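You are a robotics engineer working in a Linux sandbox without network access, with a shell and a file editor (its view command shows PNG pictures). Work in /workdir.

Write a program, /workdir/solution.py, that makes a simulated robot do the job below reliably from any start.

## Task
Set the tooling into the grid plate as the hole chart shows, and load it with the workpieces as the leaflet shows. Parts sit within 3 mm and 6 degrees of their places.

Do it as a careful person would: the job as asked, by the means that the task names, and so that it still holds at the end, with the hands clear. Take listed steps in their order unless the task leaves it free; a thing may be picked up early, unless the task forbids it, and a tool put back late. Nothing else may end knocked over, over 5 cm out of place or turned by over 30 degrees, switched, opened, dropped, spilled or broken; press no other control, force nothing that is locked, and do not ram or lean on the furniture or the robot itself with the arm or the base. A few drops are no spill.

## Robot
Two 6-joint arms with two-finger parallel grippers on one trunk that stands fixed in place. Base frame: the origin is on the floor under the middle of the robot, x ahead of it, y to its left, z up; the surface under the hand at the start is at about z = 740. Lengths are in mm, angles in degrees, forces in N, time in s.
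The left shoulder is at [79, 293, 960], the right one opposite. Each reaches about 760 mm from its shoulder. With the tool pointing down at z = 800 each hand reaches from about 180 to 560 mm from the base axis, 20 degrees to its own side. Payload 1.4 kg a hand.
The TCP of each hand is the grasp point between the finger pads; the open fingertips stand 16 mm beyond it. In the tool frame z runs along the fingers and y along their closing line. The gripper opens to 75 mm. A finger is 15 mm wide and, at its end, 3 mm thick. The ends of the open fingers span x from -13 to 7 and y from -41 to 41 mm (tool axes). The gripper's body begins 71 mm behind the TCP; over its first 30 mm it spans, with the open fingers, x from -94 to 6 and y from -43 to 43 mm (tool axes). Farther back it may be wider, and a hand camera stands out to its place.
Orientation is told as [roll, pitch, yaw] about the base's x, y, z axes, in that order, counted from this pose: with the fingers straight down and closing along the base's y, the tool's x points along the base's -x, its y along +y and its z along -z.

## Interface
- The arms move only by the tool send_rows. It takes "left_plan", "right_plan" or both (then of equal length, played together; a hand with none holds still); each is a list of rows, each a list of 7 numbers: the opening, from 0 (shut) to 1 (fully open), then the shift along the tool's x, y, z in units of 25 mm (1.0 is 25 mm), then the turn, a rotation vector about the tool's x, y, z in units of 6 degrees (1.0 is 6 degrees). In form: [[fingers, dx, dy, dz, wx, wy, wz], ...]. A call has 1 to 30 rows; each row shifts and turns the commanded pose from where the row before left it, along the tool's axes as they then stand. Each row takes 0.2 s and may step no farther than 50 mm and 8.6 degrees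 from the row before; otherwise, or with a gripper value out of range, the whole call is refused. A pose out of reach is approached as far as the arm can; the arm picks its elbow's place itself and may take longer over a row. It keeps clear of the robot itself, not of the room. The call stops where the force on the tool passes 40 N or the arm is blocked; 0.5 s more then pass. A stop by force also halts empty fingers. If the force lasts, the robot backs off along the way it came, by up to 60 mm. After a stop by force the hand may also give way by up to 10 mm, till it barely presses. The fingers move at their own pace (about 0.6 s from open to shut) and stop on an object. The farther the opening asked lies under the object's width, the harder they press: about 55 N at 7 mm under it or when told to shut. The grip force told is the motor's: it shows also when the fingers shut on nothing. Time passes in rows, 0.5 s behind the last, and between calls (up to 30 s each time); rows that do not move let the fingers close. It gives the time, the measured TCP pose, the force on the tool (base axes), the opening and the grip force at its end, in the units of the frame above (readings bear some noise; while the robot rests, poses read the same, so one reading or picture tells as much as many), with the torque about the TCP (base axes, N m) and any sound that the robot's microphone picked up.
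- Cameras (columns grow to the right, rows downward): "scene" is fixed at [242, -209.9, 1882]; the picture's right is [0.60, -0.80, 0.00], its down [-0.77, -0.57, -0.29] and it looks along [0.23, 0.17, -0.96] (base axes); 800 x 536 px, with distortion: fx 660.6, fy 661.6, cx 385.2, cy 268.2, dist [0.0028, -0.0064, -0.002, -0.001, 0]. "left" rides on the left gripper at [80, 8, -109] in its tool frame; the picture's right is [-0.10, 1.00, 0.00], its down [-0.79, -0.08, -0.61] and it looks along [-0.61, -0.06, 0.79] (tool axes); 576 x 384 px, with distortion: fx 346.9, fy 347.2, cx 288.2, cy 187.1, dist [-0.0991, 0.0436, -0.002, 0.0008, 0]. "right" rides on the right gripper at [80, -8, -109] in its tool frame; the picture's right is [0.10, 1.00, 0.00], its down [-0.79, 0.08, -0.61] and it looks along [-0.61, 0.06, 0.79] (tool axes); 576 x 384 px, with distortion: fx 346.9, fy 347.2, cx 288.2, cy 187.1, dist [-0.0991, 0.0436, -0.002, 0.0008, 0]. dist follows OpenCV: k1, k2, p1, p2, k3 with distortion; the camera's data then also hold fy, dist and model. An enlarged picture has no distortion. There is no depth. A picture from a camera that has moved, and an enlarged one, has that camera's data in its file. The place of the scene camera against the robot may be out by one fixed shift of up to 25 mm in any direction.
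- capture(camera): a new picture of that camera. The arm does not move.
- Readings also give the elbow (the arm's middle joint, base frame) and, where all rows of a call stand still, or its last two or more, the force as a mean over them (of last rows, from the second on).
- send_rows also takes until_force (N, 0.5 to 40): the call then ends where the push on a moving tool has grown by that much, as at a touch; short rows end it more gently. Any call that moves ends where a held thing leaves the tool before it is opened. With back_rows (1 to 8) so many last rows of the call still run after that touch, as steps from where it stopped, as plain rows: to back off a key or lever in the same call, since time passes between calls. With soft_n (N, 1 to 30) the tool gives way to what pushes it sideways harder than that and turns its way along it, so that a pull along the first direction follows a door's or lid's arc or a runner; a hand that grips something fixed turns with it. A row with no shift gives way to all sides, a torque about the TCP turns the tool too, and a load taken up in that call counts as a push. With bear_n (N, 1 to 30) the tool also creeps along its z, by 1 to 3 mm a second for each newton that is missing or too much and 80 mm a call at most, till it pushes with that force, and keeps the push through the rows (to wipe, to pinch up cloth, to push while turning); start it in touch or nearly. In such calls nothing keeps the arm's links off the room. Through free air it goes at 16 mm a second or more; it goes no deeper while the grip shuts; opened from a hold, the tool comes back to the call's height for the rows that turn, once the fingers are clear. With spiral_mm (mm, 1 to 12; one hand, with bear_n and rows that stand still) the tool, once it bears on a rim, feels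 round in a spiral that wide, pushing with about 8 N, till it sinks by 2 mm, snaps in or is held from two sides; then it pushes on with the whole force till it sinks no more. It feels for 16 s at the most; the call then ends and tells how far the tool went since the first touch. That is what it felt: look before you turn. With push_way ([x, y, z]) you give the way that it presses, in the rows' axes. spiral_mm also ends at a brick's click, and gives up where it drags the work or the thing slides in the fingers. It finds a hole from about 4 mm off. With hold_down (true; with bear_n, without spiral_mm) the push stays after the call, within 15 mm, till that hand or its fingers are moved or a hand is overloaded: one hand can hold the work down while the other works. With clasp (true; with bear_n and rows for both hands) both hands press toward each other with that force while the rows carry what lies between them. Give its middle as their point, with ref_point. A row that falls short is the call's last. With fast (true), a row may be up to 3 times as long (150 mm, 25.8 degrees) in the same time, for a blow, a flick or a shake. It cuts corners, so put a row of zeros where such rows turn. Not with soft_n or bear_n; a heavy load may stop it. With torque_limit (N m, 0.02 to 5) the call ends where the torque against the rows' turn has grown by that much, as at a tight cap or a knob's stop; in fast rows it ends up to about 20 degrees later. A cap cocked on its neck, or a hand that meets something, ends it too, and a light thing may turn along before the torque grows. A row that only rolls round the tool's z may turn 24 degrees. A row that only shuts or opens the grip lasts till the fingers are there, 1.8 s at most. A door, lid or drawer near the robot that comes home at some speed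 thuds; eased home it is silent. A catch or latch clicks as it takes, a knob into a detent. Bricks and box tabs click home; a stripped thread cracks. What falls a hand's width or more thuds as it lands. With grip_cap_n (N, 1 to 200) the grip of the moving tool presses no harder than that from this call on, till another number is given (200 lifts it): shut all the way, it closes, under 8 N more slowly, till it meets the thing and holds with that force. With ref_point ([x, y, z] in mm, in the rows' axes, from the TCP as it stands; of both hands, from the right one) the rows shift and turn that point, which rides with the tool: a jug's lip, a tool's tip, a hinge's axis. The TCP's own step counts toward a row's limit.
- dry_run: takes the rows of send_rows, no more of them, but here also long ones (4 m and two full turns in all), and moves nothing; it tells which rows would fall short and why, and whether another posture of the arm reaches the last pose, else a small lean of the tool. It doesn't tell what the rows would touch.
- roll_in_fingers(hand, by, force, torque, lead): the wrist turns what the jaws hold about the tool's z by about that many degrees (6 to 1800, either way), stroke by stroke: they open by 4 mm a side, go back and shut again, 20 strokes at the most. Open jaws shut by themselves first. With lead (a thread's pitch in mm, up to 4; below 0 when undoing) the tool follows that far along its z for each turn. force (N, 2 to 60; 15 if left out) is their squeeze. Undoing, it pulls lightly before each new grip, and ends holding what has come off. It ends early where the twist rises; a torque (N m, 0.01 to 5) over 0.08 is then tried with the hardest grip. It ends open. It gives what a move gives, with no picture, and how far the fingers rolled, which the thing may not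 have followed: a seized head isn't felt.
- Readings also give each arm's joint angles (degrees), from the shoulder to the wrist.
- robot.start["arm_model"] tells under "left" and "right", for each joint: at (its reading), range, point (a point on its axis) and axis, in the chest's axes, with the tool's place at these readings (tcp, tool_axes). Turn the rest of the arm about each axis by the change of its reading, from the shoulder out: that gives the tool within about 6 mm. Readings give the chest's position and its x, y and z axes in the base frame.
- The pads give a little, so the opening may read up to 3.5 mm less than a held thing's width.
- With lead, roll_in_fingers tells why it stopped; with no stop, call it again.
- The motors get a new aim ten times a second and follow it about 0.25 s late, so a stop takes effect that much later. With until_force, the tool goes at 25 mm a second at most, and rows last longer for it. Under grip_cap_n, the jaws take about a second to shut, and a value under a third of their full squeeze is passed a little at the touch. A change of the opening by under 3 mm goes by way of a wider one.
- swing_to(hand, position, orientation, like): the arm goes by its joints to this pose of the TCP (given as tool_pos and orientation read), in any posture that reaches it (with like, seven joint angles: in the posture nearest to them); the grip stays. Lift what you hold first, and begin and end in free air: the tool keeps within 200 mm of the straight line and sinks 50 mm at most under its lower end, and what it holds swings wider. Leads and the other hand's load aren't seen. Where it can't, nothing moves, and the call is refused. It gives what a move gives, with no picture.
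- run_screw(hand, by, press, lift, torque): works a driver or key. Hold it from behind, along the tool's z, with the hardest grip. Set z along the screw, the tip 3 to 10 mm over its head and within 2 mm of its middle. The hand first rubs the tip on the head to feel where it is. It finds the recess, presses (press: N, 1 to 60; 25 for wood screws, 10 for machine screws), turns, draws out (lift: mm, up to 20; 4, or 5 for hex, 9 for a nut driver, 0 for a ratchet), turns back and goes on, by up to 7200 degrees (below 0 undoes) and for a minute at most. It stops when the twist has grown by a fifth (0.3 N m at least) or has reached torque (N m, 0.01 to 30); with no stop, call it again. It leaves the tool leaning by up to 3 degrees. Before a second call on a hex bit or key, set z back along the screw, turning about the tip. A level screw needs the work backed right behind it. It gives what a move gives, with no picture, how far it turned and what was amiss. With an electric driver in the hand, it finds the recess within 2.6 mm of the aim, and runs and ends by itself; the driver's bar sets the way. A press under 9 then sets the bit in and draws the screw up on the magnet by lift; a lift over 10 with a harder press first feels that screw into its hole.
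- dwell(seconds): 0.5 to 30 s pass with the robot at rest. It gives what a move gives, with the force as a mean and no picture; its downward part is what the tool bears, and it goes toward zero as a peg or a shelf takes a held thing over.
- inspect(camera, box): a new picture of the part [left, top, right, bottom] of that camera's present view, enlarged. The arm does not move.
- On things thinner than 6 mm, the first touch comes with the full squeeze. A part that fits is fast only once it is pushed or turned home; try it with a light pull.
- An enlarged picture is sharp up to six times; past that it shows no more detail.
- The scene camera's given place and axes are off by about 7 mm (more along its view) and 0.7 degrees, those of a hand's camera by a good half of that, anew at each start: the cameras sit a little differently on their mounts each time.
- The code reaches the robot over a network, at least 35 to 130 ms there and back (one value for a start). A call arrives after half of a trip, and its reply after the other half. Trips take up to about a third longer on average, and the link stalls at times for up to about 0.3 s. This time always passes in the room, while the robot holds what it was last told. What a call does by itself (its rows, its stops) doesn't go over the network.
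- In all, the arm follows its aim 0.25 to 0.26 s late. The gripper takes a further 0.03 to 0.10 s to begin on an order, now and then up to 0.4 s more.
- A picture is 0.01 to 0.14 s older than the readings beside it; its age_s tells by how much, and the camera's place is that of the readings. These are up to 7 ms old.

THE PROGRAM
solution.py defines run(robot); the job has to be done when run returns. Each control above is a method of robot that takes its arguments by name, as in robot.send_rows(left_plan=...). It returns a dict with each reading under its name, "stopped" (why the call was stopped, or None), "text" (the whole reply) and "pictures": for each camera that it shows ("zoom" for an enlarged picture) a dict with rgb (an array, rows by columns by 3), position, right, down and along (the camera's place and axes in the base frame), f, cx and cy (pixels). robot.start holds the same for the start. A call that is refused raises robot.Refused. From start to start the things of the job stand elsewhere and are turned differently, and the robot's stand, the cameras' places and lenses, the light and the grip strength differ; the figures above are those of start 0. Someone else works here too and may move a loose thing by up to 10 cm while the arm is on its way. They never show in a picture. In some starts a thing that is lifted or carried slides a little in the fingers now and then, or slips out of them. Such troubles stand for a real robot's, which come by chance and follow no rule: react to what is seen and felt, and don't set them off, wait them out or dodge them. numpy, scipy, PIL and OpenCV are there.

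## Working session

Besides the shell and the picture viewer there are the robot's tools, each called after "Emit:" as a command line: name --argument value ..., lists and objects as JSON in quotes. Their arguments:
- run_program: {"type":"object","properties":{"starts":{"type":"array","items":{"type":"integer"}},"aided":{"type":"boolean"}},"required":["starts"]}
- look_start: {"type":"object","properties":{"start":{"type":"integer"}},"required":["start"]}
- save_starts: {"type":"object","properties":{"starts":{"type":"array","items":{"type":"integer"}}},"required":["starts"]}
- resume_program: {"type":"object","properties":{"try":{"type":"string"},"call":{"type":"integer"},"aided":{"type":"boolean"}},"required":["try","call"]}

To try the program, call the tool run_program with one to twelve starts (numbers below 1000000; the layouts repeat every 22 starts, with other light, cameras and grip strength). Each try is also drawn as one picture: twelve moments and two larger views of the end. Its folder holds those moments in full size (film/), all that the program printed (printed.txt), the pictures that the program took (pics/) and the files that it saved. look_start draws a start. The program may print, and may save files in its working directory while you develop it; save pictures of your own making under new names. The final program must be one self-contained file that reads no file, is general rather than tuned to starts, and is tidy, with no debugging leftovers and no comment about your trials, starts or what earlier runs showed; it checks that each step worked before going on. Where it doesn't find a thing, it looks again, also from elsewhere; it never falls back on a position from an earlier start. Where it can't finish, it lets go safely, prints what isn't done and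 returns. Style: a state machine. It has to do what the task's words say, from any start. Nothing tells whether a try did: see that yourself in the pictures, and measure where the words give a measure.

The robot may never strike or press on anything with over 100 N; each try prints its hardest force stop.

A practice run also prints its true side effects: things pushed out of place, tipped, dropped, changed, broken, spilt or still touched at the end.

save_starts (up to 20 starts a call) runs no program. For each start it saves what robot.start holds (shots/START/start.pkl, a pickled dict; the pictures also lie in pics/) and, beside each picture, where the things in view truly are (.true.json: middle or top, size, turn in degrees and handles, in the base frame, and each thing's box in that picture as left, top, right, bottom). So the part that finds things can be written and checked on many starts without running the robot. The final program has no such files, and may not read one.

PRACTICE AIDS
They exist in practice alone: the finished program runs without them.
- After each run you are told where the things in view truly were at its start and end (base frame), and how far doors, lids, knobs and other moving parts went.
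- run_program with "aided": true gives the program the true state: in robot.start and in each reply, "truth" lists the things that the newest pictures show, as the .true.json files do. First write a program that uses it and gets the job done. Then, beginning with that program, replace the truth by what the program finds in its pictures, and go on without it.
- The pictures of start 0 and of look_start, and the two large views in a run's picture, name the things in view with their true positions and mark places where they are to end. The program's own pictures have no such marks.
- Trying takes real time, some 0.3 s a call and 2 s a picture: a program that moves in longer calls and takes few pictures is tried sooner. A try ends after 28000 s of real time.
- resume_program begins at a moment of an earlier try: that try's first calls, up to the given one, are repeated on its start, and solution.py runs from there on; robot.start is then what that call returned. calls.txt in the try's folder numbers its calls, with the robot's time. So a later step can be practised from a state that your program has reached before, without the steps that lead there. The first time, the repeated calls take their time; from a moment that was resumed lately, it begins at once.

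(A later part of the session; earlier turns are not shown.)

```bash
cd /workdir && cat src/g_plan.py src/j_job.py
```

```text
from f_space import *  # dev
# ------------------------------------------------------------ grasps and plans

# Where on the pads (tool frame) a part may be pinched.
PINCHES = [(-1, 0, 9), (-2.5, 0, 12.5), (3, 0, 12.5)]
EDGE_PINCHES = PINCHES + [(1, 0, 14.7), (5.6, 0, 14.8), (-3.3, 0, 14.8)]
ROUND = rz(np.arange(0, 360, 15))
HALF_TURNS = rz(np.array([0, 180]))
UPRIGHT, LYING = np.eye(3), ry(90)
HOVER, GAPE = 32.0, 11.0


def both_ways_up(symmetries):
    return np.concatenate([symmetries, rx(180) @ symmetries])


def bite(points):
    """How far inside the outline of the pads some points of the tool frame lie."""
    x, z = points[..., 0], points[..., 2]
    return np.minimum.reduce([16 - z, 6.8 - x, 0.74 * (x + 5) + 0.67 * (16 - z)])


def centred_pinches(grasps, surface):
    """Of some grasps on a surface those that hold, moved midway between their contacts, with widths and costs."""
    local = apply(inverse(grasps), surface).astype(np.float32)
    depth, outmost, contacts, taper = bite(local), [], [], 0
    for side in (1, -1):
        wide, exact, narrow = (np.where(depth > margin, side * local[..., 1], -99) for margin in (-2, 0, 5))
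        touch = np.exp((exact - exact.max(1, keepdims=True)) / 0.5)[..., None]
        contacts.append((touch * local).sum(1) / touch.sum(1))
        outmost.append(wide.max(1))
        taper = taper + wide.max(1) - narrow.max(1)
    span, widths = contacts[0] - contacts[1], outmost[0] + outmost[1]
    lever = norm(np.cross(inverse(grasps)[:, :3, 3] - contacts[0], unit(span)))
    costs = (angle_between(span, EY) / 12) ** 2 + (taper / 1.1) ** 2 + lever / 12 + 30 / np.maximum(widths, 1)
    holding = (costs < 30) & (widths < FULL_OPENING - 7)
    centred = grasps @ pose(p=np.outer(outmost[0] - outmost[1], EY) / 2)
    return centred[holding], widths[holding], costs[holding]


class Kind:
    """A kind of part: its shape, its symmetries, how it can rest and how it can be held.

    Holds are (place, closing axis, width, cost); they and the ends of the pins are given
    in the coordinates that the shape was given in.  A part is set down in one of its rests
    and may also be found in one of its leans.
    """

    def __init__(self, name, shape, symmetries, holds, rests, leans, pins=(), pinches=PINCHES):
        self.name, self.shape, self.symmetries, self.round = name, shape, symmetries, len(symmetries) > 4
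        self.rests, self.leans, self.pins = rests, [*rests, *leans], np.reshape(pins, (-1, 3)) - shape.middle
        grasps = []
        for (place, axis, width, cost), pinch in itertools.product(holds, pinches):
            tools = (pose(turn_onto(EY, axis) @ ry(np.arange(0, 360, 6)), place - shape.middle)
                     @ pose(p=-np.array(pinch)))
            balls = hand_at(tools, width + 10)
            free = (shape.distances(balls[..., :3]).min(-1) > balls[..., 3]).all(-1)
            grasps += [(tool, width, cost + (7 - bite(np.array(pinch))) ** 2 / 13) for tool in tools[free]]
        self.grasps, self.widths, self.costs = map(np.array, zip(*grasps))

    def held_as(self, in_hand, width):
        """This kind with no other grasp than the given one."""
        kind = copy.copy(self)
        kind.grasps, kind.widths, kind.costs = inverse(in_hand)[None], np.array([width]), np.zeros(1)
        return kind

    def pinched_by(self, grasps):
        """This kind with those of some arbitrary grasps that hold it by friction."""
        surface = np.vstack([self.shape.edges[:, :3], self.shape.skin[:, :3]])
        surface = np.random.default_rng(0).permutation(surface)[:900]
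        kind = copy.copy(self)
        kind.symmetries, kind.round = np.eye(3)[None], False
        kind.grasps, kind.widths, kind.costs = map(np.concatenate, zip(
            *(centred_pinches(some, surface) for some in np.array_split(grasps, 20))))
        return kind

    def squared(self, T):
        """The same pose with a round part spun about its axis until its y is level."""
        axis = T[:3, 2]
        if not self.round or abs(axis[2]) > 0.995:
            return T
        y = unit(np.cross(EZ, axis))
        return pose(np.column_stack([np.cross(y, axis), y, axis]), T[:3, 3])

    def nearest_twin(self, T, like):
        """Of the poses that look the same as T, the one turned least from like."""
        twins = T[:3, :3] @ self.symmetries
        R = twins[np.argmax(np.sum(twins * like[:3, :3], (1, 2)))]
        return pose(turn_onto(like[:3, 2], R[:, 2]) @ like[:3, :3] if self.round else R, T[:3, 3])


KINDS = {kind.name: kind for kind in [
    Kind("vee block", VEE, HALF_TURNS,
         [((0, 0, 20.5), EY, 20, 0), ((0, 0, 25), EX, 66, 1.5), ((0, 0, 31), EX, 66, 2)]
         + [((side * x, 0, z), EY, 20, cost) for side in (-1, 1) for x, z, cost in ((20, 25, 0.4), (26, 30, 2))],
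         [UPRIGHT, rx(90)], rx([45, 180]), [(-25, 0, 0), (25, 0, 0)]),
    Kind("stud", STUD, ROUND,
         [((0, 0, 18.5), EY, 13, 0), ((0, 0, 22), EY, 13, 0.2), ((0, 0, 13), EY, 13, 2), ((0, 0, 16.5), EZ, 33, 3)],
         [UPRIGHT, LYING], ry([45]), [(0, 0, 0)]),
    Kind("mandrel", MANDREL, ROUND, [((0, 0, 17), EY, 30, 0), ((0, 0, 29.5), EY, 20, 0.5)],
         [UPRIGHT, ry(40)], ry([80, 115, 180]), [(0, 0, 0)]),
    Kind("knob nest", NEST, HALF_TURNS, [((0, y, 19), EX, 38, abs(y) / 40) for y in (0, -22, 22, -44, 44)],
         [UPRIGHT, LYING, ry(32)], ry([180]), [(0, -37.5, 0), (0, 37.5, 0)]),
    Kind("shaft", SHAFT, both_ways_up(ROUND),
         [((0, 0, 0), EY, 24, 0), ((0, 0, 15), EY, 24, 0.5), ((0, 0, 34), EY, 16, 2), ((0, 0, 50), EY, 16, 3)],
         [LYING], ry([80])),
    Kind("nameplate", NAMEPLATE, both_ways_up(HALF_TURNS),
         [((0, y, 1.5), ry(slant) @ EX, 40, y / 30 + abs(slant) / 5) for y in (0, 14, 36)
          for slant in (0, -6, 6, -12, 12)], [UPRIGHT], [rx(12), ry(25)], pinches=EDGE_PINCHES),
    *[Kind(f"{colour} ring", shape, both_ways_up(ROUND), [((0, 0, 7), EY, 36, 0), ((0, 0, 11), EY, 36, 0.2)],
           [UPRIGHT], ry([30, 60, 90])) for colour, shape in RINGS.items()],
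    *[Kind(f"{colour} knob", shape, ROUND,
           [((0, 0, 10), EY, 24, 0), ((0, 0, 15.5), EY, 24, 0.2), ((0, 0, 10), EZ, 20, 0.5)],
           [UPRIGHT, LYING], ry([40, 140, 180])) for colour, shape in KNOBS.items()]]}


def upward(tool):
    """The steepest way up that keeps to the plane of the fingers."""
    closing = tool[..., :3, 1]
    return unit(EZ - closing * closing[..., 2:])


class Station:
    """A pose of a part, with the cost for each arm of holding it there in each grasp.

    The costs are first reckoned from reach alone; check adds the surroundings, which the
    hand may brush by leeway.  A seat is a station that guides its part.
    """

    def __init__(self, kind, T, arms, cost=0.0, seat=False, leeway=0.0):
        self.kind, self.T, self.arms, self.cost = kind, kind.squared(T), arms, cost
        self.seat, self.leeway, self.checked = seat, leeway, False
        twins = self.T @ pose(kind.symmetries)
        vertical = np.einsum("si,gij->sgj", twins[:, 2, :3], kind.grasps[:, :3, :3])
        twin, grasp = np.nonzero((vertical[..., 2] < -0.35) & (abs(vertical[..., 1]) < 0.88))
        tools = twins[twin] @ kind.grasps[grasp]
        keep = apply(tools, HAND_BALLS[-1, :3])[:, 2] > HAND_BALLS[-1, 3]
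        tools, grasp = tools[keep], grasp[keep]
        options = np.array([self.reach_cost(arm, tools) + kind.costs[grasp] for arm in arms])
        keep = np.isfinite(options).any(0)
        self.tools, self.grasp, self.options = tools[keep], grasp[keep], options[:, keep]
        self.openings = np.minimum(kind.widths[self.grasp] + GAPE, FULL_OPENING)
        self.sum_up()

    def reach_cost(self, arm, tools):
        q, above = (arm.model.angles(shifted(tools, lift * EZ)) for lift in (0, HOVER))
        room = np.minimum(joint_room(q), joint_room(above) + 2)
        cost = (np.maximum(-15 - q[:, 2], 0) / 20) ** 2 + (np.maximum(-50 - q[:, 2], 0) / 6) ** 2
        cost += self.seat * (np.maximum(-46 - q[:, 2], 0) / 5) ** 2
        cost += np.maximum(8 - room, 0) / 8 + norm(q[:, 4:] / [90, 200]) ** 2
        return np.where(room > 2, cost + 8 * tools[:, 2, 1] ** 2 + 1 + tools[:, 2, 2], np.inf)

    def sum_up(self):
        self.costs = np.full((len(self.arms), len(self.kind.grasps)), np.inf)
        for costs, options in zip(self.costs, self.options):
            np.minimum.at(costs, self.grasp, options)

    def check(self, bodies):
        for arm, options in zip(self.arms, self.options):
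            possible = np.flatnonzero(np.isfinite(options))
            for chosen in np.split(possible, range(0, len(possible), 2000))[1:]:
                tools, opening = shifted(self.tools[chosen], 2 * self.seat * EZ), self.openings[chosen, None, None]
                shut = hand_at(tools, self.kind.widths[self.grasp[chosen], None, None], FINGERTIPS)
                way_in = hand_at(shifted(tools, np.multiply.outer([0, 8, 18], upward(tools))), opening, FINGERTIPS)
                around = gaps_to([(self.kind.shape, self.T)], way_in, 6, table=False).min((0, 2))
                room = np.minimum.reduce([clearance(arm, arm.model.angles(tools), opening, bodies, 4), around - 1.5,
                                          gaps_to(bodies, np.array([shut, *way_in[1:]]), 4).min((0, 2))])
                options[chosen] += np.where((room > -self.leeway) & (around > 2), (4 - room) ** 2 / 8, np.inf)
        self.checked = True
        self.sum_up()

    def choice(self, arm, grasp):
        """The best tool pose for a grasp, and how far the fingers open around it."""
        best = np.argmin(np.where(self.grasp == grasp, self.options[self.arms.index(arm)], np.inf))
        return self.tools[best], self.openings[best]


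def cheapest_legs(stations, bodies, direct, most=4):
    """The cheapest way to carry a part from the first station to the last, and its cost.

    Each leg is (arm, grasp, from station, to station); a single leg needs direct.
    """
    while True:
        costs = np.array([station.costs.ravel() for station in stations])
        stay = np.array([station.cost for station in stations])
        reached, ways = np.where(np.arange(len(stations)) == 0, 0, np.inf), [[]] * len(stations)
        for leg in range(most):
            picking = reached[:, None] + costs
            total = picking.min(0) + costs + stay[:, None]
            reached[0] = total[[0] if direct or leg else [0, -1]] = np.inf
            holds = total.argmin(1)
            better = total.min(1) < reached
            ways = [ways[source] + [(hold, source, k)] if better[k] else ways[k]
                    for k, (hold, source) in enumerate(zip(holds, picking.argmin(0)[holds]))]
            reached = np.minimum(reached, total.min(1))
        unchecked = {k for _, *ends in ways[-1] for k in ends if not stations[k].checked}
        for k in unchecked:
            stations[k].check(bodies)
        if not unchecked:
            count = len(stations[0].kind.grasps)
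            return reached[-1], [(stations[0].arms[hold // count], hold % count, stations[a], stations[b])
                                 for hold, a, b in ways[-1]]
from i_find import *  # dev
# ---------------------------------------------------------------------- the job


def resting(shape, R, point):
    return pose(R, point - (shape.corners @ R[2]).min() * EZ)


class Place:
    """Where a part belongs: at a height over the plate, midway between holes of the chart, and on what."""

    def __init__(self, name, holes, height=-PIN, base=None, R=UPRIGHT, aside=0):
        self.name, self.kind, self.base, self.part, self.tries = f"{name} at {holes}", KINDS[name], base, None, 0
        middle = np.mean([HOLES[9 * (int(row) - 1) + "ABCDEFGHJ".index(column)] for column, row in holes.split("-")], 0)
        self.T = resting(self.kind.shape, R, middle + [0, aside, height])

    def holds(self, T):
        error = difference(self.kind.nearest_twin(T, self.T), self.T)
        return norm(error[:3]) < 2.8 and norm(error[3:]) < 5.5

    def shown_by(self, cell, part, views):
        fit = Fit(self.kind.shape, self.T, spread_of(1.5, 1.5, 1.5, 2, 2, 2), views, cell.things(part))
        REC.say("  shown", self.name, "%.2f" % fit.support, difference(fit.T, self.T))  # dev
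        REC.note(tag="shown", k=part.kind.name, T=fit.T, views=len(views))  # dev
        return fit.support > SURE - 0.05 and self.holds(fit.T)

    def fill(self, part):
        self.part, part.T = part, self.T


def leaflet():
    """The steps in their order; the places of one step may be filled in any order."""
    return [[Place("vee block", holes) for holes in ("A5-A7", "D5-D7")],
            [Place("stud", hole) for hole in ("A3", "D3", "A2", "D2")],
            [Place("mandrel", hole) for hole in ("J6", "F5")],
            [Place("knob nest", "F2-J2")],
            [Place("shaft", "A6-D6", 11.3, "vee block", rx(90))],
            [Place("nameplate", "A2-D3", 16, "stud")],
            [Place("black ring", "J6", 12, "mandrel"), Place("brass ring", "F5", 12, "mandrel")],
            [Place(f"{colour} knob", "F2-J2", 7, "knob nest", aside=y) for colour, y in zip(KNOBS, (35, 0, -35))]]


def free_spots(cell, part):
    """Spots on the mat, far apart and with room around them, where a part may be set down."""
    points = cell.table_points(20)
    edges = np.vstack([apply(T, shape.edges[:, :3]) for shape, T in cell.things(part)])
    room = cKDTree(edges[:, :2]).query(points[:, :2])[0] * (cell.ground(points) == 0)
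    reach = np.array([norm(points[:, :2] - arm.model.base[:2, 3]) for arm in cell.arms])
    ahead = apply(inverse(cell.trunk), points)[:, 0]
    inland = np.minimum(points - cell.mat.min(0), cell.mat.max(0) - points)[:, :2].min(1)
    worth = np.minimum(room - part.kind.shape.radius, 45) - reach.max(0) / 25
    usable = (room > part.kind.shape.radius + 12) & (ahead > 250) & (inland > 70) & (reach.min(0) < 600)
    spots = []
    for point in points[usable][np.argsort(-worth[usable])]:
        if all(norm(point - spot) > 90 for spot in spots):
            spots.append(point)
    return spots[:14]


def stations_on_mat(cell, part, kind, arms, rests):
    for spot, rest in itertools.product(free_spots(cell, part), rests):
        upright = rest is UPRIGHT
        span = 1 if upright and kind.round else 180 if upright or kind.name == "shaft" else 360
        cost = 4 + 3 * (upright and len(kind.pins) > 0) + 6 * (kind.name == "mandrel")
        for R in rz(np.arange(0, span, 22.5)) @ rest:
            yield Station(kind, resting(kind.shape, R, spot), arms, cost)


def stations_in_plate(cell, part, coming):
    kind = part.kind
    others = [other.body for other in cell.parts if other is not part] + coming
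    if len(kind.pins) == 1:
        for hole in HOLES[(HOLES[:, 0] % 75 == 0) & (HOLES[:, 1] % 50 == 0)]:
            if gaps_to(others, np.append(hole + 10 * EZ, 0)[None], 30)[0] > kind.shape.half[0] + 10:
                yield Station(kind, resting(kind.shape, UPRIGHT, hole - PIN * EZ), cell.arms, 4, seat=True)


def source(cell, part, leeway=1.0, kind=None):
    """The station for picking a part up."""
    station = Station(kind or part.kind, part.T, cell.arms, leeway=leeway)
    station.check(cell.obstacles(part))
    return station


def makeshift_source(cell, part):
    """The station for pinching a part anyhow; random pinches are bred from the best ones."""
    random, tools = cell.random, []
    for arm in cell.arms:
        pitch, lean, roll = random.uniform([-70, -50, -114], [20, 50, 114], (60000, 3)).T
        R = rz(heading(part.T[:3, 3] - arm.model.base[:3, 3])) @ ry(pitch) @ rx(lean) @ rz(roll) @ DOWN
        trials = pose(R, apply(part.T, random.choice(part.kind.shape.skin[:, :3], (len(R), 2)).mean(1))) @ pose(p=-9 * EZ)
        clear = apply(trials, HAND_BALLS[-1, :3])[:, 2] > HAND_BALLS[-1, 3]
        tools += list(trials[clear & (joint_room(arm.model.angles(trials)) > 2)])
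    tools = random.permutation(np.reshape(tools, (-1, 4, 4)))[:20000]
    for leeway in (12, 8, 5, 3):
        station = source(cell, part, leeway, part.kind.pinched_by(inverse(part.T) @ tools))
        best = station.tools[np.argsort(station.options.min(0))[:60]]
        tools = (best[:, None] @ pose(turn(random.normal(0, 3.5, (120, 3))), random.normal(0, 2, (120, 3)))).reshape(-1, 4, 4)
    return station


def away_from(start, surcharge):
    """Cost and legs for just picking a part up; it then goes wherever its hold allows."""
    cost = start.costs.min(initial=np.inf)
    holds = np.argwhere(np.isfinite(start.costs) & (start.costs == cost))
    return cost + surcharge, [(start.arms[arm], grasp, start, None) for arm, grasp in holds[:1]]


def hemmed_in(cell, part, coming):
    """Whether the coming bodies would make a part much harder to pick up than it is now."""
    station = source(cell, part)
    cost = station.costs.min()
    station.check(coming)
    if np.isfinite(cost):
        return station.costs.min() > max(cost + 2, 8)
    return part.T[0, 3] > 0 and abs(part.T[1, 3]) < 2 * PLATE.half[1]


def plans(cell, part, goal, coming):
    """Ever more elaborate ways (cost, legs) toward a goal; if bodies are coming first, they include a stop."""
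    kind, bodies, start = part.kind, cell.obstacles(part) + coming, source(cell, part)
    seat, stops = Station(kind, goal, cell.arms, seat=True), []
    yield cheapest_legs([start, seat], bodies, not coming)
    if np.isfinite(start.costs).any():
        stops = [*stations_on_mat(cell, part, kind, cell.arms, kind.rests), *stations_in_plate(cell, part, coming)]
    yield cheapest_legs([start, *stops, seat], bodies, not coming)
    yield away_from(source(cell, part, 3.5), 12)
    yield away_from(makeshift_source(cell, part), 14)


def destination(cell, arm, part, held, wanted):
    """The station for a part that is held in a given way: the wanted one, or else one on the mat."""
    as_it_is = (arm.tool @ inverse(held.grasps[0]))[:3, :3]
    for stations in ([Station(held, wanted.T, [arm], seat=wanted.seat, leeway=2)] if wanted else [],
                     *(stations_on_mat(cell, part, held, [arm], rests) for rests in (held.rests, [as_it_is]))):
        for station in sorted(stations, key=lambda station: station.cost + station.costs.min()):
            station.check(cell.obstacles(part))
            if np.isfinite(station.costs.min()):
                return station
    raise Stopped("there is nowhere to put the part")
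```

```bash
cd /workdir && cat src/e_arm.py src/f_space.py src/h_cell.py
```

```text
from c_view import *  # dev
# ------------------------------------------------------------------------- arms

FULL_OPENING, TABLE_HEIGHT = 75.0, 740.0


class Stopped(Exception):
    """A move ended before its last row."""


class Arm:
    """One arm: its readings, its commanded pose and its moves through joint space."""

    FRICTION = np.array([0.3, 1.1, -0.8, 0.7, 0.65, 0.6])

    def __init__(self, rig, side):
        self.rig, self.side = rig, side
        self.sign = 1 if side == "left" else -1
        start = rig.robot.start
        self.origin = np.array(start["chest position"]) + [*start["arm_model"][side]["point"][0][:2], 0]
        self.q, self.slack, self.grip, self.load = None, np.zeros(6), FULL_OPENING, 0.0
        self.read(start)
        self.aim = self.reading
        mount = inverse(shifted(self.reading, self.origin)) @ reported_pose(start["pictures"][side])
        self.model = Calibration(pose(p=self.origin - TABLE_HEIGHT * EZ), mount)
        self.parked = np.array([80.0 * self.sign, 0, 20, -20, 0, 0])

    def read(self, reply):
        """Take over the readings; joint angles and tool pose refine each other."""
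        def value(name):
            return np.array(reply[f"{self.side}_{name}"], float)

        R = Rotation.from_euler("xyz", value("orientation"), degrees=True).as_matrix()
        q = np.delete(value("joint angles"), 2) - [0, 0, 90, 90, 90, 0]
        self.update(pose(R @ DOWN, value("tool_pos")), q * [-self.sign, 1, 1, 1, self.sign, self.sign], 1.0)
        self.opening, self.force = float(value("opening")), value("ft_force")

    def update(self, tool, q, trust):
        self.reading = shifted(tool, -self.origin)
        weight = np.repeat([0.4, 1, trust], [3, 3, 6])
        miss = np.concatenate([difference(self.reading, forward(q)), np.zeros(6)])
        q = q + np.linalg.lstsq(np.vstack([jacobian(q), np.eye(6)]) * weight[:, None], miss * weight,
                                rcond=None)[0]
        if self.q is not None:
            self.slack = np.clip(self.slack + self.q - q, -Calibration.PLAY, Calibration.PLAY)
        self.q = q

    @property
    def tool(self):
        return self.model.tool(self.q + self.slack)

    @property
    def drag(self):
        """How far each joint trails its command while it turns."""
        return np.array([0.24, 0.27 + 0.048 * weight_torque(self.q)[1], 0.52, 0.78, 0.55, 0.5])

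    @property
    def commanded(self):
        q = backward(self.aim)
        return q - strain(q, self.load * EZ)

    def play(self, postures, **options):
        """Command one posture after the other, a row each, with an allowance for the load (N)."""
        rows, postures = [], np.array(postures)
        for T in forward(postures + strain(postures, self.load * EZ)):
            step = inverse(self.aim) @ T
            shift, twist = step[:3, 3].round(1), turn_vector(step[:3, :3]).round(2)
            self.aim = self.aim @ pose(turn(twist), shift)
            rows.append([float(x) for x in (self.grip / FULL_OPENING, *shift / 25, *twist / 6)])
        for first in range(0, len(rows), 30):
            reply = self.rig.call("send_rows", **{f"{self.side}_plan": rows[first:first + 30]}, **options)
            if reply["stopped"] or "out of reach" in reply["text"]:
                self.aim = self.reading
                raise Stopped(reply["stopped"] or "out of reach")

    def steps(self, waypoints, speed=40.0):
        """Postures for rows that pass through the waypoints at speed mm a row."""
        postures = [self.commanded]
        for q in waypoints:
            line = np.linspace(postures[-1], q, 13)
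            T = forward(line)
            move = difference(T[1:], T[:-1]) * 12
            count = max(norm(move[:, :3]).max() / speed, norm(move[:, 3:]).max() / min(8, speed / 2), 1)
            postures += list(np.linspace(postures[-1], q, int(np.ceil(count)) + 1)[1:])
        return postures[1:]

    def move(self, *waypoints, speed=40.0):
        self.play(self.steps(waypoints, speed) + [waypoints[-1]])

    def anchor(self):
        """Set the commanded pose absolutely, which ends the drift of relative rows."""
        angles = Rotation.from_matrix(self.aim[:3, :3] @ DOWN).as_euler("xyz", degrees=True).round(1)
        position = (self.aim[:3, 3] + self.origin).round(1)
        try:
            self.rig.call("swing_to", hand=self.side, position=position.tolist(), orientation=angles.tolist())
        except self.rig.robot.Refused:
            return
        self.aim = pose(Rotation.from_euler("xyz", angles, degrees=True).as_matrix() @ DOWN,
                        position - self.origin)

    def set_grip(self, opening, **options):
        self.grip = float(np.clip(opening, 0, FULL_OPENING))
        self.play([self.commanded], **options)


class Rig:
    """The robot's two arms and three cameras."""

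    def __init__(self, robot):
        self.robot = robot
        self.arms = {side: Arm(self, side) for side in ("left", "right")}
        self.scene_camera = shifted(reported_pose(robot.start["pictures"]["scene"]), -TABLE_HEIGHT * EZ)

    def call(self, control, **arguments):
        reply = getattr(self.robot, control)(**arguments)
        for arm in self.arms.values():
            arm.read(reply)
        return reply

    def other(self, arm):
        return self.arms["right" if arm.side == "left" else "left"]

    def move_frame(self, T):
        self.scene_camera = T @ self.scene_camera
        for arm in self.arms.values():
            arm.model = Calibration(T @ arm.model.base, arm.model.mount)

    def camera_pose(self, camera):
        arm = self.arms.get(camera)
        return arm.tool @ arm.model.mount if arm else self.scene_camera

    def look(self, camera, points=None, margin=0.0):
        """A picture of the whole view, or one enlarged to the points with a margin (mm)."""
        whole = View(self.robot.start["pictures"][camera], camera, self.camera_pose(camera))
        middle, half = whole.size / 2, whole.size / 2
        if points is not None:
            points = np.reshape(points, (-1, 3))
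            pad = (margin * whole.f / np.maximum(whole.depth(points), 30))[:, None]
            low, high = (whole.project(points) - pad).min(0), (whole.project(points) + pad).max(0)
            half = half * np.clip(((high - low) / whole.size).max(), 1 / 6, 1)
            flat = ((low + high) / 2 - whole.middle) / whole.f
            bulge = self.robot.start["pictures"][camera]["dist"][0] * min(flat @ flat, 0.7)
            middle = np.clip(whole.middle + flat * whole.f * (1 + bulge), half, whole.size - half)
        return self.inspect(camera, np.ravel([middle - half, middle + half] / whole.size))

    def inspect(self, camera, shares):
        """An enlarged picture of a box that is given in shares of the whole view."""
        size = self.robot.start["pictures"][camera]["rgb"].shape[1::-1]
        box = np.round(np.multiply(shares, 2 * size)).astype(int).tolist()
        picture = self.robot.inspect(camera=camera, box=box)["pictures"]["zoom"]
        arm = self.arms.get(camera)
        if arm:
            arm.update(reported_pose(picture) @ inverse(arm.model.given_mount), arm.q, 0.1)
        view = View(picture, camera, self.camera_pose(camera))
        view.own_hand = fingers_at(arm.tool, arm.opening + 0.6) if arm else []
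        REC.note(view=view.T, tag=REC.tag, tool=arm and arm.tool, op=arm and arm.opening)  # dev
        return view


def looking_at(arm, target, azimuth, elevation, distance, lift=12.0, roll=0.0):
    """Tool poses whose camera sees target, lift degrees off its axis, away from the fingers."""
    R = rz(azimuth) @ ry(elevation)
    axes = R @ rx(roll) @ ry(-np.asarray(lift)) @ np.array([[0, 0, 1], [1, 0, 0], [0, 1, 0.0]])
    return pose(axes, target - R[..., 0] * np.asarray(distance)[..., None]) @ inverse(arm.model.mount)
from d_fit import *  # dev
from e_arm import *  # dev
# ------------------------------------------------------------------- free space


def hand_balls():
    """Balls that fill a hand, as rows of x, y, z, radius and the finger's side (or 0)."""
    balls, levels = [], [-54, -30, -11, 16]
    for z in (14.6, 11, 7, 2, -4, -11, -19, -28, -38, -50):
        radius, back = np.interp(z, levels, [12.5, 7.5, 3.8, 1.4]), np.interp(z, levels, [-94, -48, -29.5, -5])
        count = 1 + int(np.ceil((6.8 - back - 2 * radius) / (5 + radius)))
        balls += [[x, side * radius, z, radius, side] for side in (-1, 1)
                  for x in np.linspace(back + 1.2 * radius, 6.8 - radius, count)]
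    balls += [[x, y, -77, 15, 0] for x in (-82, -57, -31, -6) for y in (-30, 0, 30)]
    balls += [[-44, 0, z, 32, 0] for z in (-105, -140, -172)]
    balls += [[x, 0, -122, 9, 0] for x in (5, 25, 45, 65)]
    balls = np.array(balls + [[-85, 0, -95, 16, 0], [87, -8, -118, 19, 0], [87, 8, -118, 19, 0]], float)
    balls[:, 3] += 0.03 * norm(balls[:, :3] - 14 * EZ)
    return balls


HAND_BALLS = hand_balls()
FINGERTIPS = HAND_BALLS[HAND_BALLS[:, 2] > -25]


def placed_balls(T, points, radius):
    points = apply(T, points)
    return np.concatenate([points, np.broadcast_to(radius, points.shape[:-1])[..., None]], -1)


def hand_at(tool, opening, balls=HAND_BALLS):
    return placed_balls(tool, balls[:, :3] + balls[:, 4:] * opening / 2 * EY, balls[:, 3])


def links_at(arm, q):
    """Balls around the arm's links, from the wrist to the shoulder."""
    _, p, axes = chain(q + arm.model.zeros)
    shoulder, elbow, wrist, hand = (p[..., k, :] for k in range(1, 5))
    points = [hand + 62 * axes[..., 4, :], wrist + 35 * axes[..., 4, :], *np.linspace(wrist, elbow, 6),
              *np.linspace(elbow, shoulder, 6)[1:-1]]
    return placed_balls(arm.model.base, np.stack(points, -2), np.repeat([46, 55], [4, 8]))


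def gaps_to(bodies, balls, cap, table=True):
    """Each ball's distance, up to cap, from the table and from the (shape, pose) bodies."""
    flat = np.ascontiguousarray(balls.reshape(-1, 4).T, np.float32)
    low, high = flat[:3] - flat[3], flat[:2] + flat[3]
    gaps = np.minimum(low[2], cap) if table else np.full_like(low[2], cap)
    for shape, T in bodies:
        corners = apply(T, shape.corners)
        first, last = (corners.min(0) - cap).tolist(), (corners.max(0) + cap).tolist()
        near = np.flatnonzero((low[2] < last[2]) & (low[0] < last[0]) & (low[1] < last[1])
                              & (high[0] > first[0]) & (high[1] > first[1]))
        if len(near):
            local = (flat[:3, near].T - T[:3, 3]) @ T[:3, :3]
            gaps[near] = np.minimum(gaps[near], shape.distances(local).min(1) - flat[3, near])
    return gaps.reshape(balls.shape[:-1])


def gap_between(balls, others):
    """The least distance between two sets of balls."""
    a, b = balls[..., :3], np.swapaxes(others[..., :3], -1, -2)
    squares = (a * a).sum(-1, keepdims=True) - 2 * a @ b + (b * b).sum(-2, keepdims=True)
    return (np.sqrt(abs(squares)) - balls[..., 3:] - others[..., None, :, 3]).min((-1, -2))


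def clearance(arm, q, opening, bodies, cap=25.0, load=None, other=None):
    """The room around an arm in postures q; load is a held (shape, pose in the hand)."""
    tool, links = arm.model.tool(q), links_at(arm, q)
    hand = hand_at(tool, opening)
    balls = [hand, links]
    if load is not None:
        points = load[0].edges[::len(load[0].edges) // 60, :3]
        balls.append(placed_balls(tool @ load[1], points, 1.0))
    balls = np.concatenate(balls, -2)
    room = gaps_to(bodies, balls, cap).min(-1)
    room = np.where(gap_between(hand[..., -3:, :], links) > 0, room, -1.0)
    if other is not None:
        obstacle = np.vstack([hand_at(other.tool, other.opening)[::-2], links_at(other, other.q)])
        room = np.minimum(room, gap_between(balls, obstacle) - 12)
    return room


def route(arm, goal, groups, load=None):
    """Waypoints that take the arm to the posture goal clear of each group of bodies, or None."""
    start = arm.commanded
    ends = arm.model.tool(np.array([start, goal]))

    def room(q):
        return np.array([clearance(arm, q, arm.opening, bodies, load=load, other=arm.rig.other(arm))
                         for bodies in groups])

    def shortfall(a, b):
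        line = np.linspace(a, b, int(3 + (abs(b - a) * [2, 2, 2, 1, 1, 1]).max() / 3))
        marks = HAND_BALLS[[0, -1], :3]
        gone = norm(apply(arm.model.tool(line), marks)[:, None] - apply(ends, marks)).min(-1)
        return (np.minimum((at_ends[:, None] + 0.12 * gone).min(-1), 20) - room(line)).max()

    def vias(q, T):
        above = arm.model.angles(shifted(T, np.outer([45, 100], EZ)))
        lifted = q - np.outer([0, 7, 16, 30], [0, 1, 0, 0, 0, 0])
        folded = [[q[0], *arm.parked[1:4], *q[4:] * share] for share in (1, 0)]
        options = np.vstack([lifted, above, folded, [q[0], 0, -10, -40, 0, 0]])
        return [via for via in options if (via == q).all() or joint_room(via) > -1]

    def length(*postures):
        return sum((abs(b - a) * [1.5, 1.5, 1.2, 1, 1, 0.8]).max() for a, b in itertools.pairwise(postures))

    at_ends = np.minimum(room(np.array([start, goal])), 10) - 1.5
    first = [(via, shortfall(start, via)) for via in vias(start, ends[0])]
    last = [(via, shortfall(via, goal)) for via in vias(goal, ends[1])]
    for tolerance in (0, 7):
        pairs = [(a, b) for a, short_a in first for b, short_b in last if max(short_a, short_b) <= tolerance]
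        for a, b in sorted(pairs, key=lambda pair: length(start, *pair, goal)):
            if shortfall(a, b) <= tolerance:
                return [q for before, q in itertools.pairwise([start, a, b, goal]) if (q != before).any()] or [goal]
    return None
from g_plan import *  # dev
# ---------------------------------------------------- the table and looking at it

CLUTTER = Shape([("black", slab(3000, 3000, 0, 55))], spacing=500)
TRUNK = Shape([("black", slab(160, 160, 0, 700))], spacing=100)


def standing(shape, x=0.0, y=0.0, yaw=0.0):
    """A body whose own coordinates have their origin on the table at x, y."""
    return shape, pose(rz(yaw), [x, y, 0]) @ pose(p=shape.middle)


class Part:
    """A part of the job, where it was last seen."""

    def __init__(self, kind, T, support):
        self.kind, self.T, self.support = kind, T, support
        self.failures, self.urgent = 0, None

    @property
    def body(self):
        return self.kind.shape, self.T


class Cell:
    """What is known of the table, and the arms' travel and looks over it."""

    def __init__(self, robot):
        self.rig, self.random = Rig(robot), np.random.default_rng(0)
        self.arms = list(self.rig.arms.values())
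        self.fixtures, self.parts, self.greys, self.tints = {}, [], {}, {}
        self.mat = slab(880, 1360, 0, 0)

    @property
    def trunk(self):
        left, right = (arm.model.base[:3, 3] * [1, 1, 0] for arm in self.arms)
        return pose(rz(heading(left - right) - 90), (left + right) / 2) @ pose(p=-self.arms[0].origin * EX)

    def things(self, without=None):
        return list(self.fixtures.values()) + [part.body for part in self.parts if part is not without]

    def ground(self, points):
        """Height of the table, the plate or a tray under each point."""
        heights = np.zeros(points.shape[:-1])
        for shape, T in list(self.fixtures.values())[:3]:
            over = (abs(apply(inverse(T), points)[..., :2]) < shape.half[:2]).all(-1)
            heights = np.where(over, shape.pieces[0][:, 2].max() + T[2, 3], heights)
        return heights

    def robot_bodies(self):
        return [(shape, self.trunk @ T) for shape, T in (standing(PLATFORM, 40), standing(TRUNK))]

    def obstacles(self, without=None):
        return self.things(without) + self.robot_bodies()

    def go(self, arm, q, without=None, load=None, wary=False):
        """Travel to a posture; a wary arm keeps above anything that might lie about unseen."""
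        waypoints = route(arm, q, [self.obstacles(without)] + wary * [[standing(CLUTTER)]], load)
        if waypoints is None:
            raise Stopped("there is no free way")
        arm.move(*waypoints, speed=25.0 if load else 40.0)

    def park(self, arm):
        if abs(arm.commanded - arm.parked).max() > 3:
            self.go(arm, arm.parked, wary=True)

    def take_post(self, arm, q):
        """Bring a hand's camera to rest in a posture; tells whether it got there."""
        self.park(self.rig.other(arm))
        arm.grip = FULL_OPENING
        try:
            self.go(arm, q, wary=True)
        except Stopped as stop:
            REC.say("post", stop, q)  # dev
            arm.anchor()
            return False
        return True

    def posts(self, arm, tools, margin):
        """Of the tool poses, the postures that are within reach and clear, and their indices."""
        q = arm.model.angles(tools)
        chosen = np.flatnonzero((joint_room(q) > 2) & (q[:, 2] > -50) & (abs(q[:, 0]) < 75))
        room = clearance(arm, q[chosen], FULL_OPENING, self.obstacles() + [standing(CLUTTER)], margin)
        return q[chosen[room >= margin]], chosen[room >= margin]

    def views_for_plate(self):
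        """Pictures that may show the plate: from the scene camera first, then from the hands."""
        for half, y in itertools.product((200, 140), (0, 150, -150, 280, -280)):
            yield self.rig.look("scene", slab(1.5 * half, 2 * half, 0, PLATE_TOP, at=(550, y)))
        for y, x in itertools.product((120, -120, 300, -300), range(440, 700, 40)):
            arm, target = self.arms[y < 0], np.array([x, y, PLATE_TOP])
            tools = looking_at(arm, target, heading(target - arm.model.base[:3, 3]), np.arange(65, 35, -5), 480)
            postures = self.posts(arm, tools[tools[:, 0, 3] < 440], 40)[0]
            if len(postures) and self.take_post(arm, postures[0]):
                yield self.rig.look(arm.side)

    def find_plate(self):
        """Move the frame of reference onto the plate."""
        for view in self.views_for_plate():
            given = view.T
            if locate_by_lattice(view, trusted=False):
                middle, yaw = view.project(PLATE_TOP * EZ), heading((given @ inverse(view.T))[:3, 0])
                view.T = given
                self.rig.move_frame(inverse(pose(rz(yaw), view.at_height(middle, PLATE_TOP) * [1, 1, 0])))
                self.fixtures = {"plate": standing(PLATE), "tool tray": standing(TOOL_TRAY, 0, 272),
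                                 "work tray": standing(WORK_TRAY, 0, -272),
                                 "chart": standing(CARD, 115, 230), "leaflet": standing(CARD, 115, -230)}
                return True
        return False

    def calibrate(self, arm, wanted=12):
        """Look at the plate from postures that differ as much as possible."""
        azimuth, elevation, distance, lift, roll = grid(range(-110, 111, 10), range(35, 76, 10),
                                                        (200, 260, 320, 400, 480), (5, 14), (-30, 0, 30))
        visited, greys = [], []
        while len(arm.model.samples) < wanted and len(visited) < 2 * wanted:
            known = len(arm.model.samples)
            tools = looking_at(arm, PLATE_TOP * EZ, azimuth, elevation, distance, lift, roll)
            if known < 2:
                tools = tools[(distance >= 320) & (lift > 10) & (roll == 0)]
            q = self.posts(arm, tools, 45 if known < 4 else 25)[0]
            novelty = (norm((q[:, None] - visited) * [1.5, 1, 1, 1, 1, 0.7]).min(1) if visited
                       else -norm(q[:, 4:]))
            visited.append(q[np.argmax(novelty)])
            if self.take_post(arm, visited[-1]):
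                view = self.rig.look(arm.side, HOLES, 50 if known < 4 else 20)
                measured = locate_by_lattice(view, trusted=known >= 4)
                if measured:
                    arm.model.learn(arm.q + arm.slack, *measured)
                    greys.append(plate_colour(view))
                    self.greys[arm.side] = np.median(greys, 0)
        REC.say("calibrated", len(arm.model.samples), len(visited))  # dev
        return len(arm.model.samples) >= wanted * 2 // 3

    def table_points(self, step):
        """Points of the table where a part could lie within reach."""
        low, high = self.mat.min(0), self.mat.max(0)
        x, y = grid(np.arange(low[0], 210, step), np.arange(low[1], high[1], step))
        points = np.column_stack([x, y, 0 * x])
        reach = np.min([norm(points[:, :2] - arm.model.base[:2, 3]) for arm in self.arms], 0)
        return points[(apply(inverse(self.trunk), points)[:, 0] > 180) & (reach < 760)]

    def behind_card(self, point):
        cards = [self.fixtures[name][1] for name in ("chart", "leaflet")]
        ahead, aside, _ = (apply(inverse(np.array(cards)), point) + CARD.middle).T
        return ((ahead > -2) & (abs(aside) < CARD.half[1])).any()

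    def survey(self, points):
        """Pictures that show each of the points from several sides."""
        options = []
        for arm in self.arms:
            bearing, reach, height, skew, elevation = grid(range(-70, 71, 14), (170, 260, 350, 440),
                                                           (290, 400), (-45, 0, 45), (55, 68, 81))
            bearing += self.random.uniform(-7, 7)
            eyes = (arm.model.base[:3, 3] * [1, 1, 0] + rz(bearing)[..., 0] * reach[:, None]
                    + height[:, None] * EZ)
            tools = looking_at(arm, eyes, bearing + skew, elevation, 0, 16)
            options += [(arm, q) for q in self.posts(arm, tools, 30)[0]]
        cameras = np.array([arm.model.tool(q) @ arm.model.mount for arm, q in options])
        local, sight = apply(inverse(cameras), points), cameras[:, None, :3, 3] - points
        flat = local[..., :2] / np.maximum(local[..., 2:], 1)
        worth = (abs(flat[..., 0]) < 0.78) & (abs(flat[..., 1] + 0.31) < 0.19) & (unit(sight)[..., 2] > 0.66)
        worth = worth * np.minimum(420 / norm(sight), 1) ** 2
        worth /= worth.max(0) + 1e-9
        need, chosen = np.ones(len(points)), []
        while len(chosen) < 40 and (worth @ need).max() > 0.005 * len(points):
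            best = np.argmax(worth @ need)
            chosen.append(options[best])
            need = np.maximum(need * (1 - 0.5 * worth[best]) - 0.1 * worth[best], 0)
            worth *= np.where(worth[best] > 0, np.minimum(angle_between(sight, sight[best]) / 25, 1), 1)
        views = []
        for arm, q in sorted(chosen, key=lambda option: (option[0].sign, option[0].sign * option[1][0])):
            if self.take_post(arm, q):
                views += [self.rig.inspect(arm.side, box) for box in ([0, 0, 0.52, 0.52], [0.48, 0, 1, 0.52])]
        return views

    def vantages(self, arm, points, distances, count, without=None):
        """Visit postures from which an arm sees the points from different sides."""
        target, things = points.mean(0), self.things(without)
        skew, elevation, distance, roll = grid(range(-90, 91, 15), range(32, 83, 10), distances, (-30, 0, 30))
        azimuth = heading(target - arm.model.base[:3, 3]) + skew + self.random.uniform(-7, 7)
        tools = looking_at(arm, target, azimuth, elevation, distance, roll=roll)
        q, chosen = self.posts(arm, tools, 20)
        eyes = apply(tools[chosen], arm.model.mount[:3, 3])
        worth = np.array([1.01 - hidden_by(things, points, eye).mean() for eye in eyes]) ** 2 / distance[chosen]
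        worth /= 1 + ((elevation[chosen] - 47) / 50) ** 2 + norm((q - arm.commanded) / 300) ** 2
        for _ in range(min(count + 2, len(q))):
            best = worth.argmax()
            worth *= np.minimum(angle_between(eyes - target, eyes[best] - target) / 50, 1)
            if count and self.take_post(arm, q[best]):
                count -= 1
                yield q[best]

    def close_views(self, arm, part):
        """Enlarged pictures of a part from two sides."""
        points = apply(part.T, part.kind.shape.skin[::4, :3])
        return [self.register(self.rig.look(arm.side, points, 16))
                for _ in self.vantages(arm, points, (170, 220, 290, 380), 2, part)]

    def nearest_arm(self, point):
        return min(self.arms, key=lambda arm: norm(point - arm.model.base[:3, 3]))

    def register(self, view):
        """Correct the pose of a view by the plate's holes, if it shows enough of them."""
        shape, T = self.fixtures["plate"]
        if view.contains(view.project(HOLES)).sum() > 4:
            view.doubt = 0.02
            fit = Fit(shape, T, spread_of(1, 1, 1, 0.1, 0.1, 0.1), [view], self.things()[1:], (4, 2, 1))
            view.T, view.doubt = (T @ inverse(fit.T) @ view.T, 0.3) if fit.support > SURE else (view.T, 1.0)
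        return view
```

```bash
cd /workdir && cat dev/lg.sh; dev/lg.sh 021_104 150 186 | cut -c1-220
```

```text
#!/bin/bash
# lg.sh 019_12 from to [grep -v pattern]
awk -v a=$2 -v b=$3 '/^[A-Z_]+ call/{n=$3} n>=a&&n<=b' /workdir/runs/${1/_/_start}/log.txt | grep -Ev "${4:-^zzz}" | sed -E 's/ cpu=[0-9]+ mem=[0-9]+//;s/array//g;s/\., */ /g;s/\.\]/]/g;s/ +/ /g;s/\[ /[/g' | cut -c1-260
CHOOSE call 158 t=192 
EXAMINE call 158 t=192 vee block at A5-A7
 measure vee block 0.83/0.34 [-236.96 174.84 16.64] [-0.44 0.38 -0.46] tilt 1 2
PLAN call 162 t=216 vee block at A5-A7
 plan 1.9 [('left', ([50 100 30]), ([-30 13 72 -112 41 45]), ([-17 48 4 -97 14 8]))] [1.88]
PICK call 162 t=216 vee block at A5-A7
STOP ['pick', 'reach_for', 'travel', 'go', 'move', 'play'] out of reach [-30. -11. 67. -89. 40. 44]
RECOVER call 163 t=220 vee block at A5-A7
CHOOSE call 165 t=222 vee block at A5-A7
EXAMINE call 165 t=222 vee block at A5-A7
 measure vee block 0.80/0.30 [-235.47 174.74 16.76] [1.5 -0.1 -1.48] tilt 0 2
PLAN call 169 t=229 vee block at A5-A7
 plan 1.9 [('left', ([50 100 30]), ([-30 13 72 -112 41 45]), ([-17 48 4 -97 14 8]))] [1.89]
PICK call 169 t=229 vee block at A5-A7
STOP ['pick', 'reach_for', 'travel', 'go', 'move', 'play'] out of reach [-27. -4. 61. -80. 35. 38]
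RECOVER call 170 t=233 vee block at A5-A7
CHOOSE call 172 t=235 vee block at A5-A7
EXAMINE call 172 t=235 vee block at A5-A7
 measure vee block 0.79/0.35 [-235.96 174.43 16.85] [-0.49 -0.32 -1.19] tilt 0 2
PLAN call 176 t=241 vee block at A5-A7
 plan 1.9 [('left', ([50 100 30]), ([-30 13 72 -112 41 45]), ([-17 48 4 -97 14 8]))] [1.89]
PICK call 176 t=241 vee block at A5-A7
STOP ['pick', 'reach_for', 'travel', 'go', 'move', 'play'] out of reach [-30. -10. 63. -81. 40. 44]
RECOVER call 177 t=246 vee block at A5-A7
CHOOSE call 179 t=247 vee block at A5-A7
EXAMINE call 179 t=247 vee block at A5-A7
 measure vee block 0.80/0.35 [-235.69 174.82 16.41] [0.27 0.39 -1.67] tilt 0 2
PLAN call 183 t=255 vee block at A5-A7
 plan 1.9 [('left', ([50 100 30]), ([-30 13 72 -112 41 45]), ([-17 48 4 -97 14 8]))] [1.89]
PICK call 183 t=255 vee block at A5-A7
STOP ['pick', 'reach_for', 'travel', 'go', 'move', 'play'] out of reach [-27. -4. 61. -81. 35. 38]
RECOVER call 184 t=259 vee block at A5-A7
CHOOSE call 186 t=261 vee block at A5-A7
EXAMINE call 186 t=261 vee block at A5-A7
 measure vee block 0.79/0.29 [-247.25 318.65 17.11] [1.46 1.59 -0.88] tilt 0 2
```

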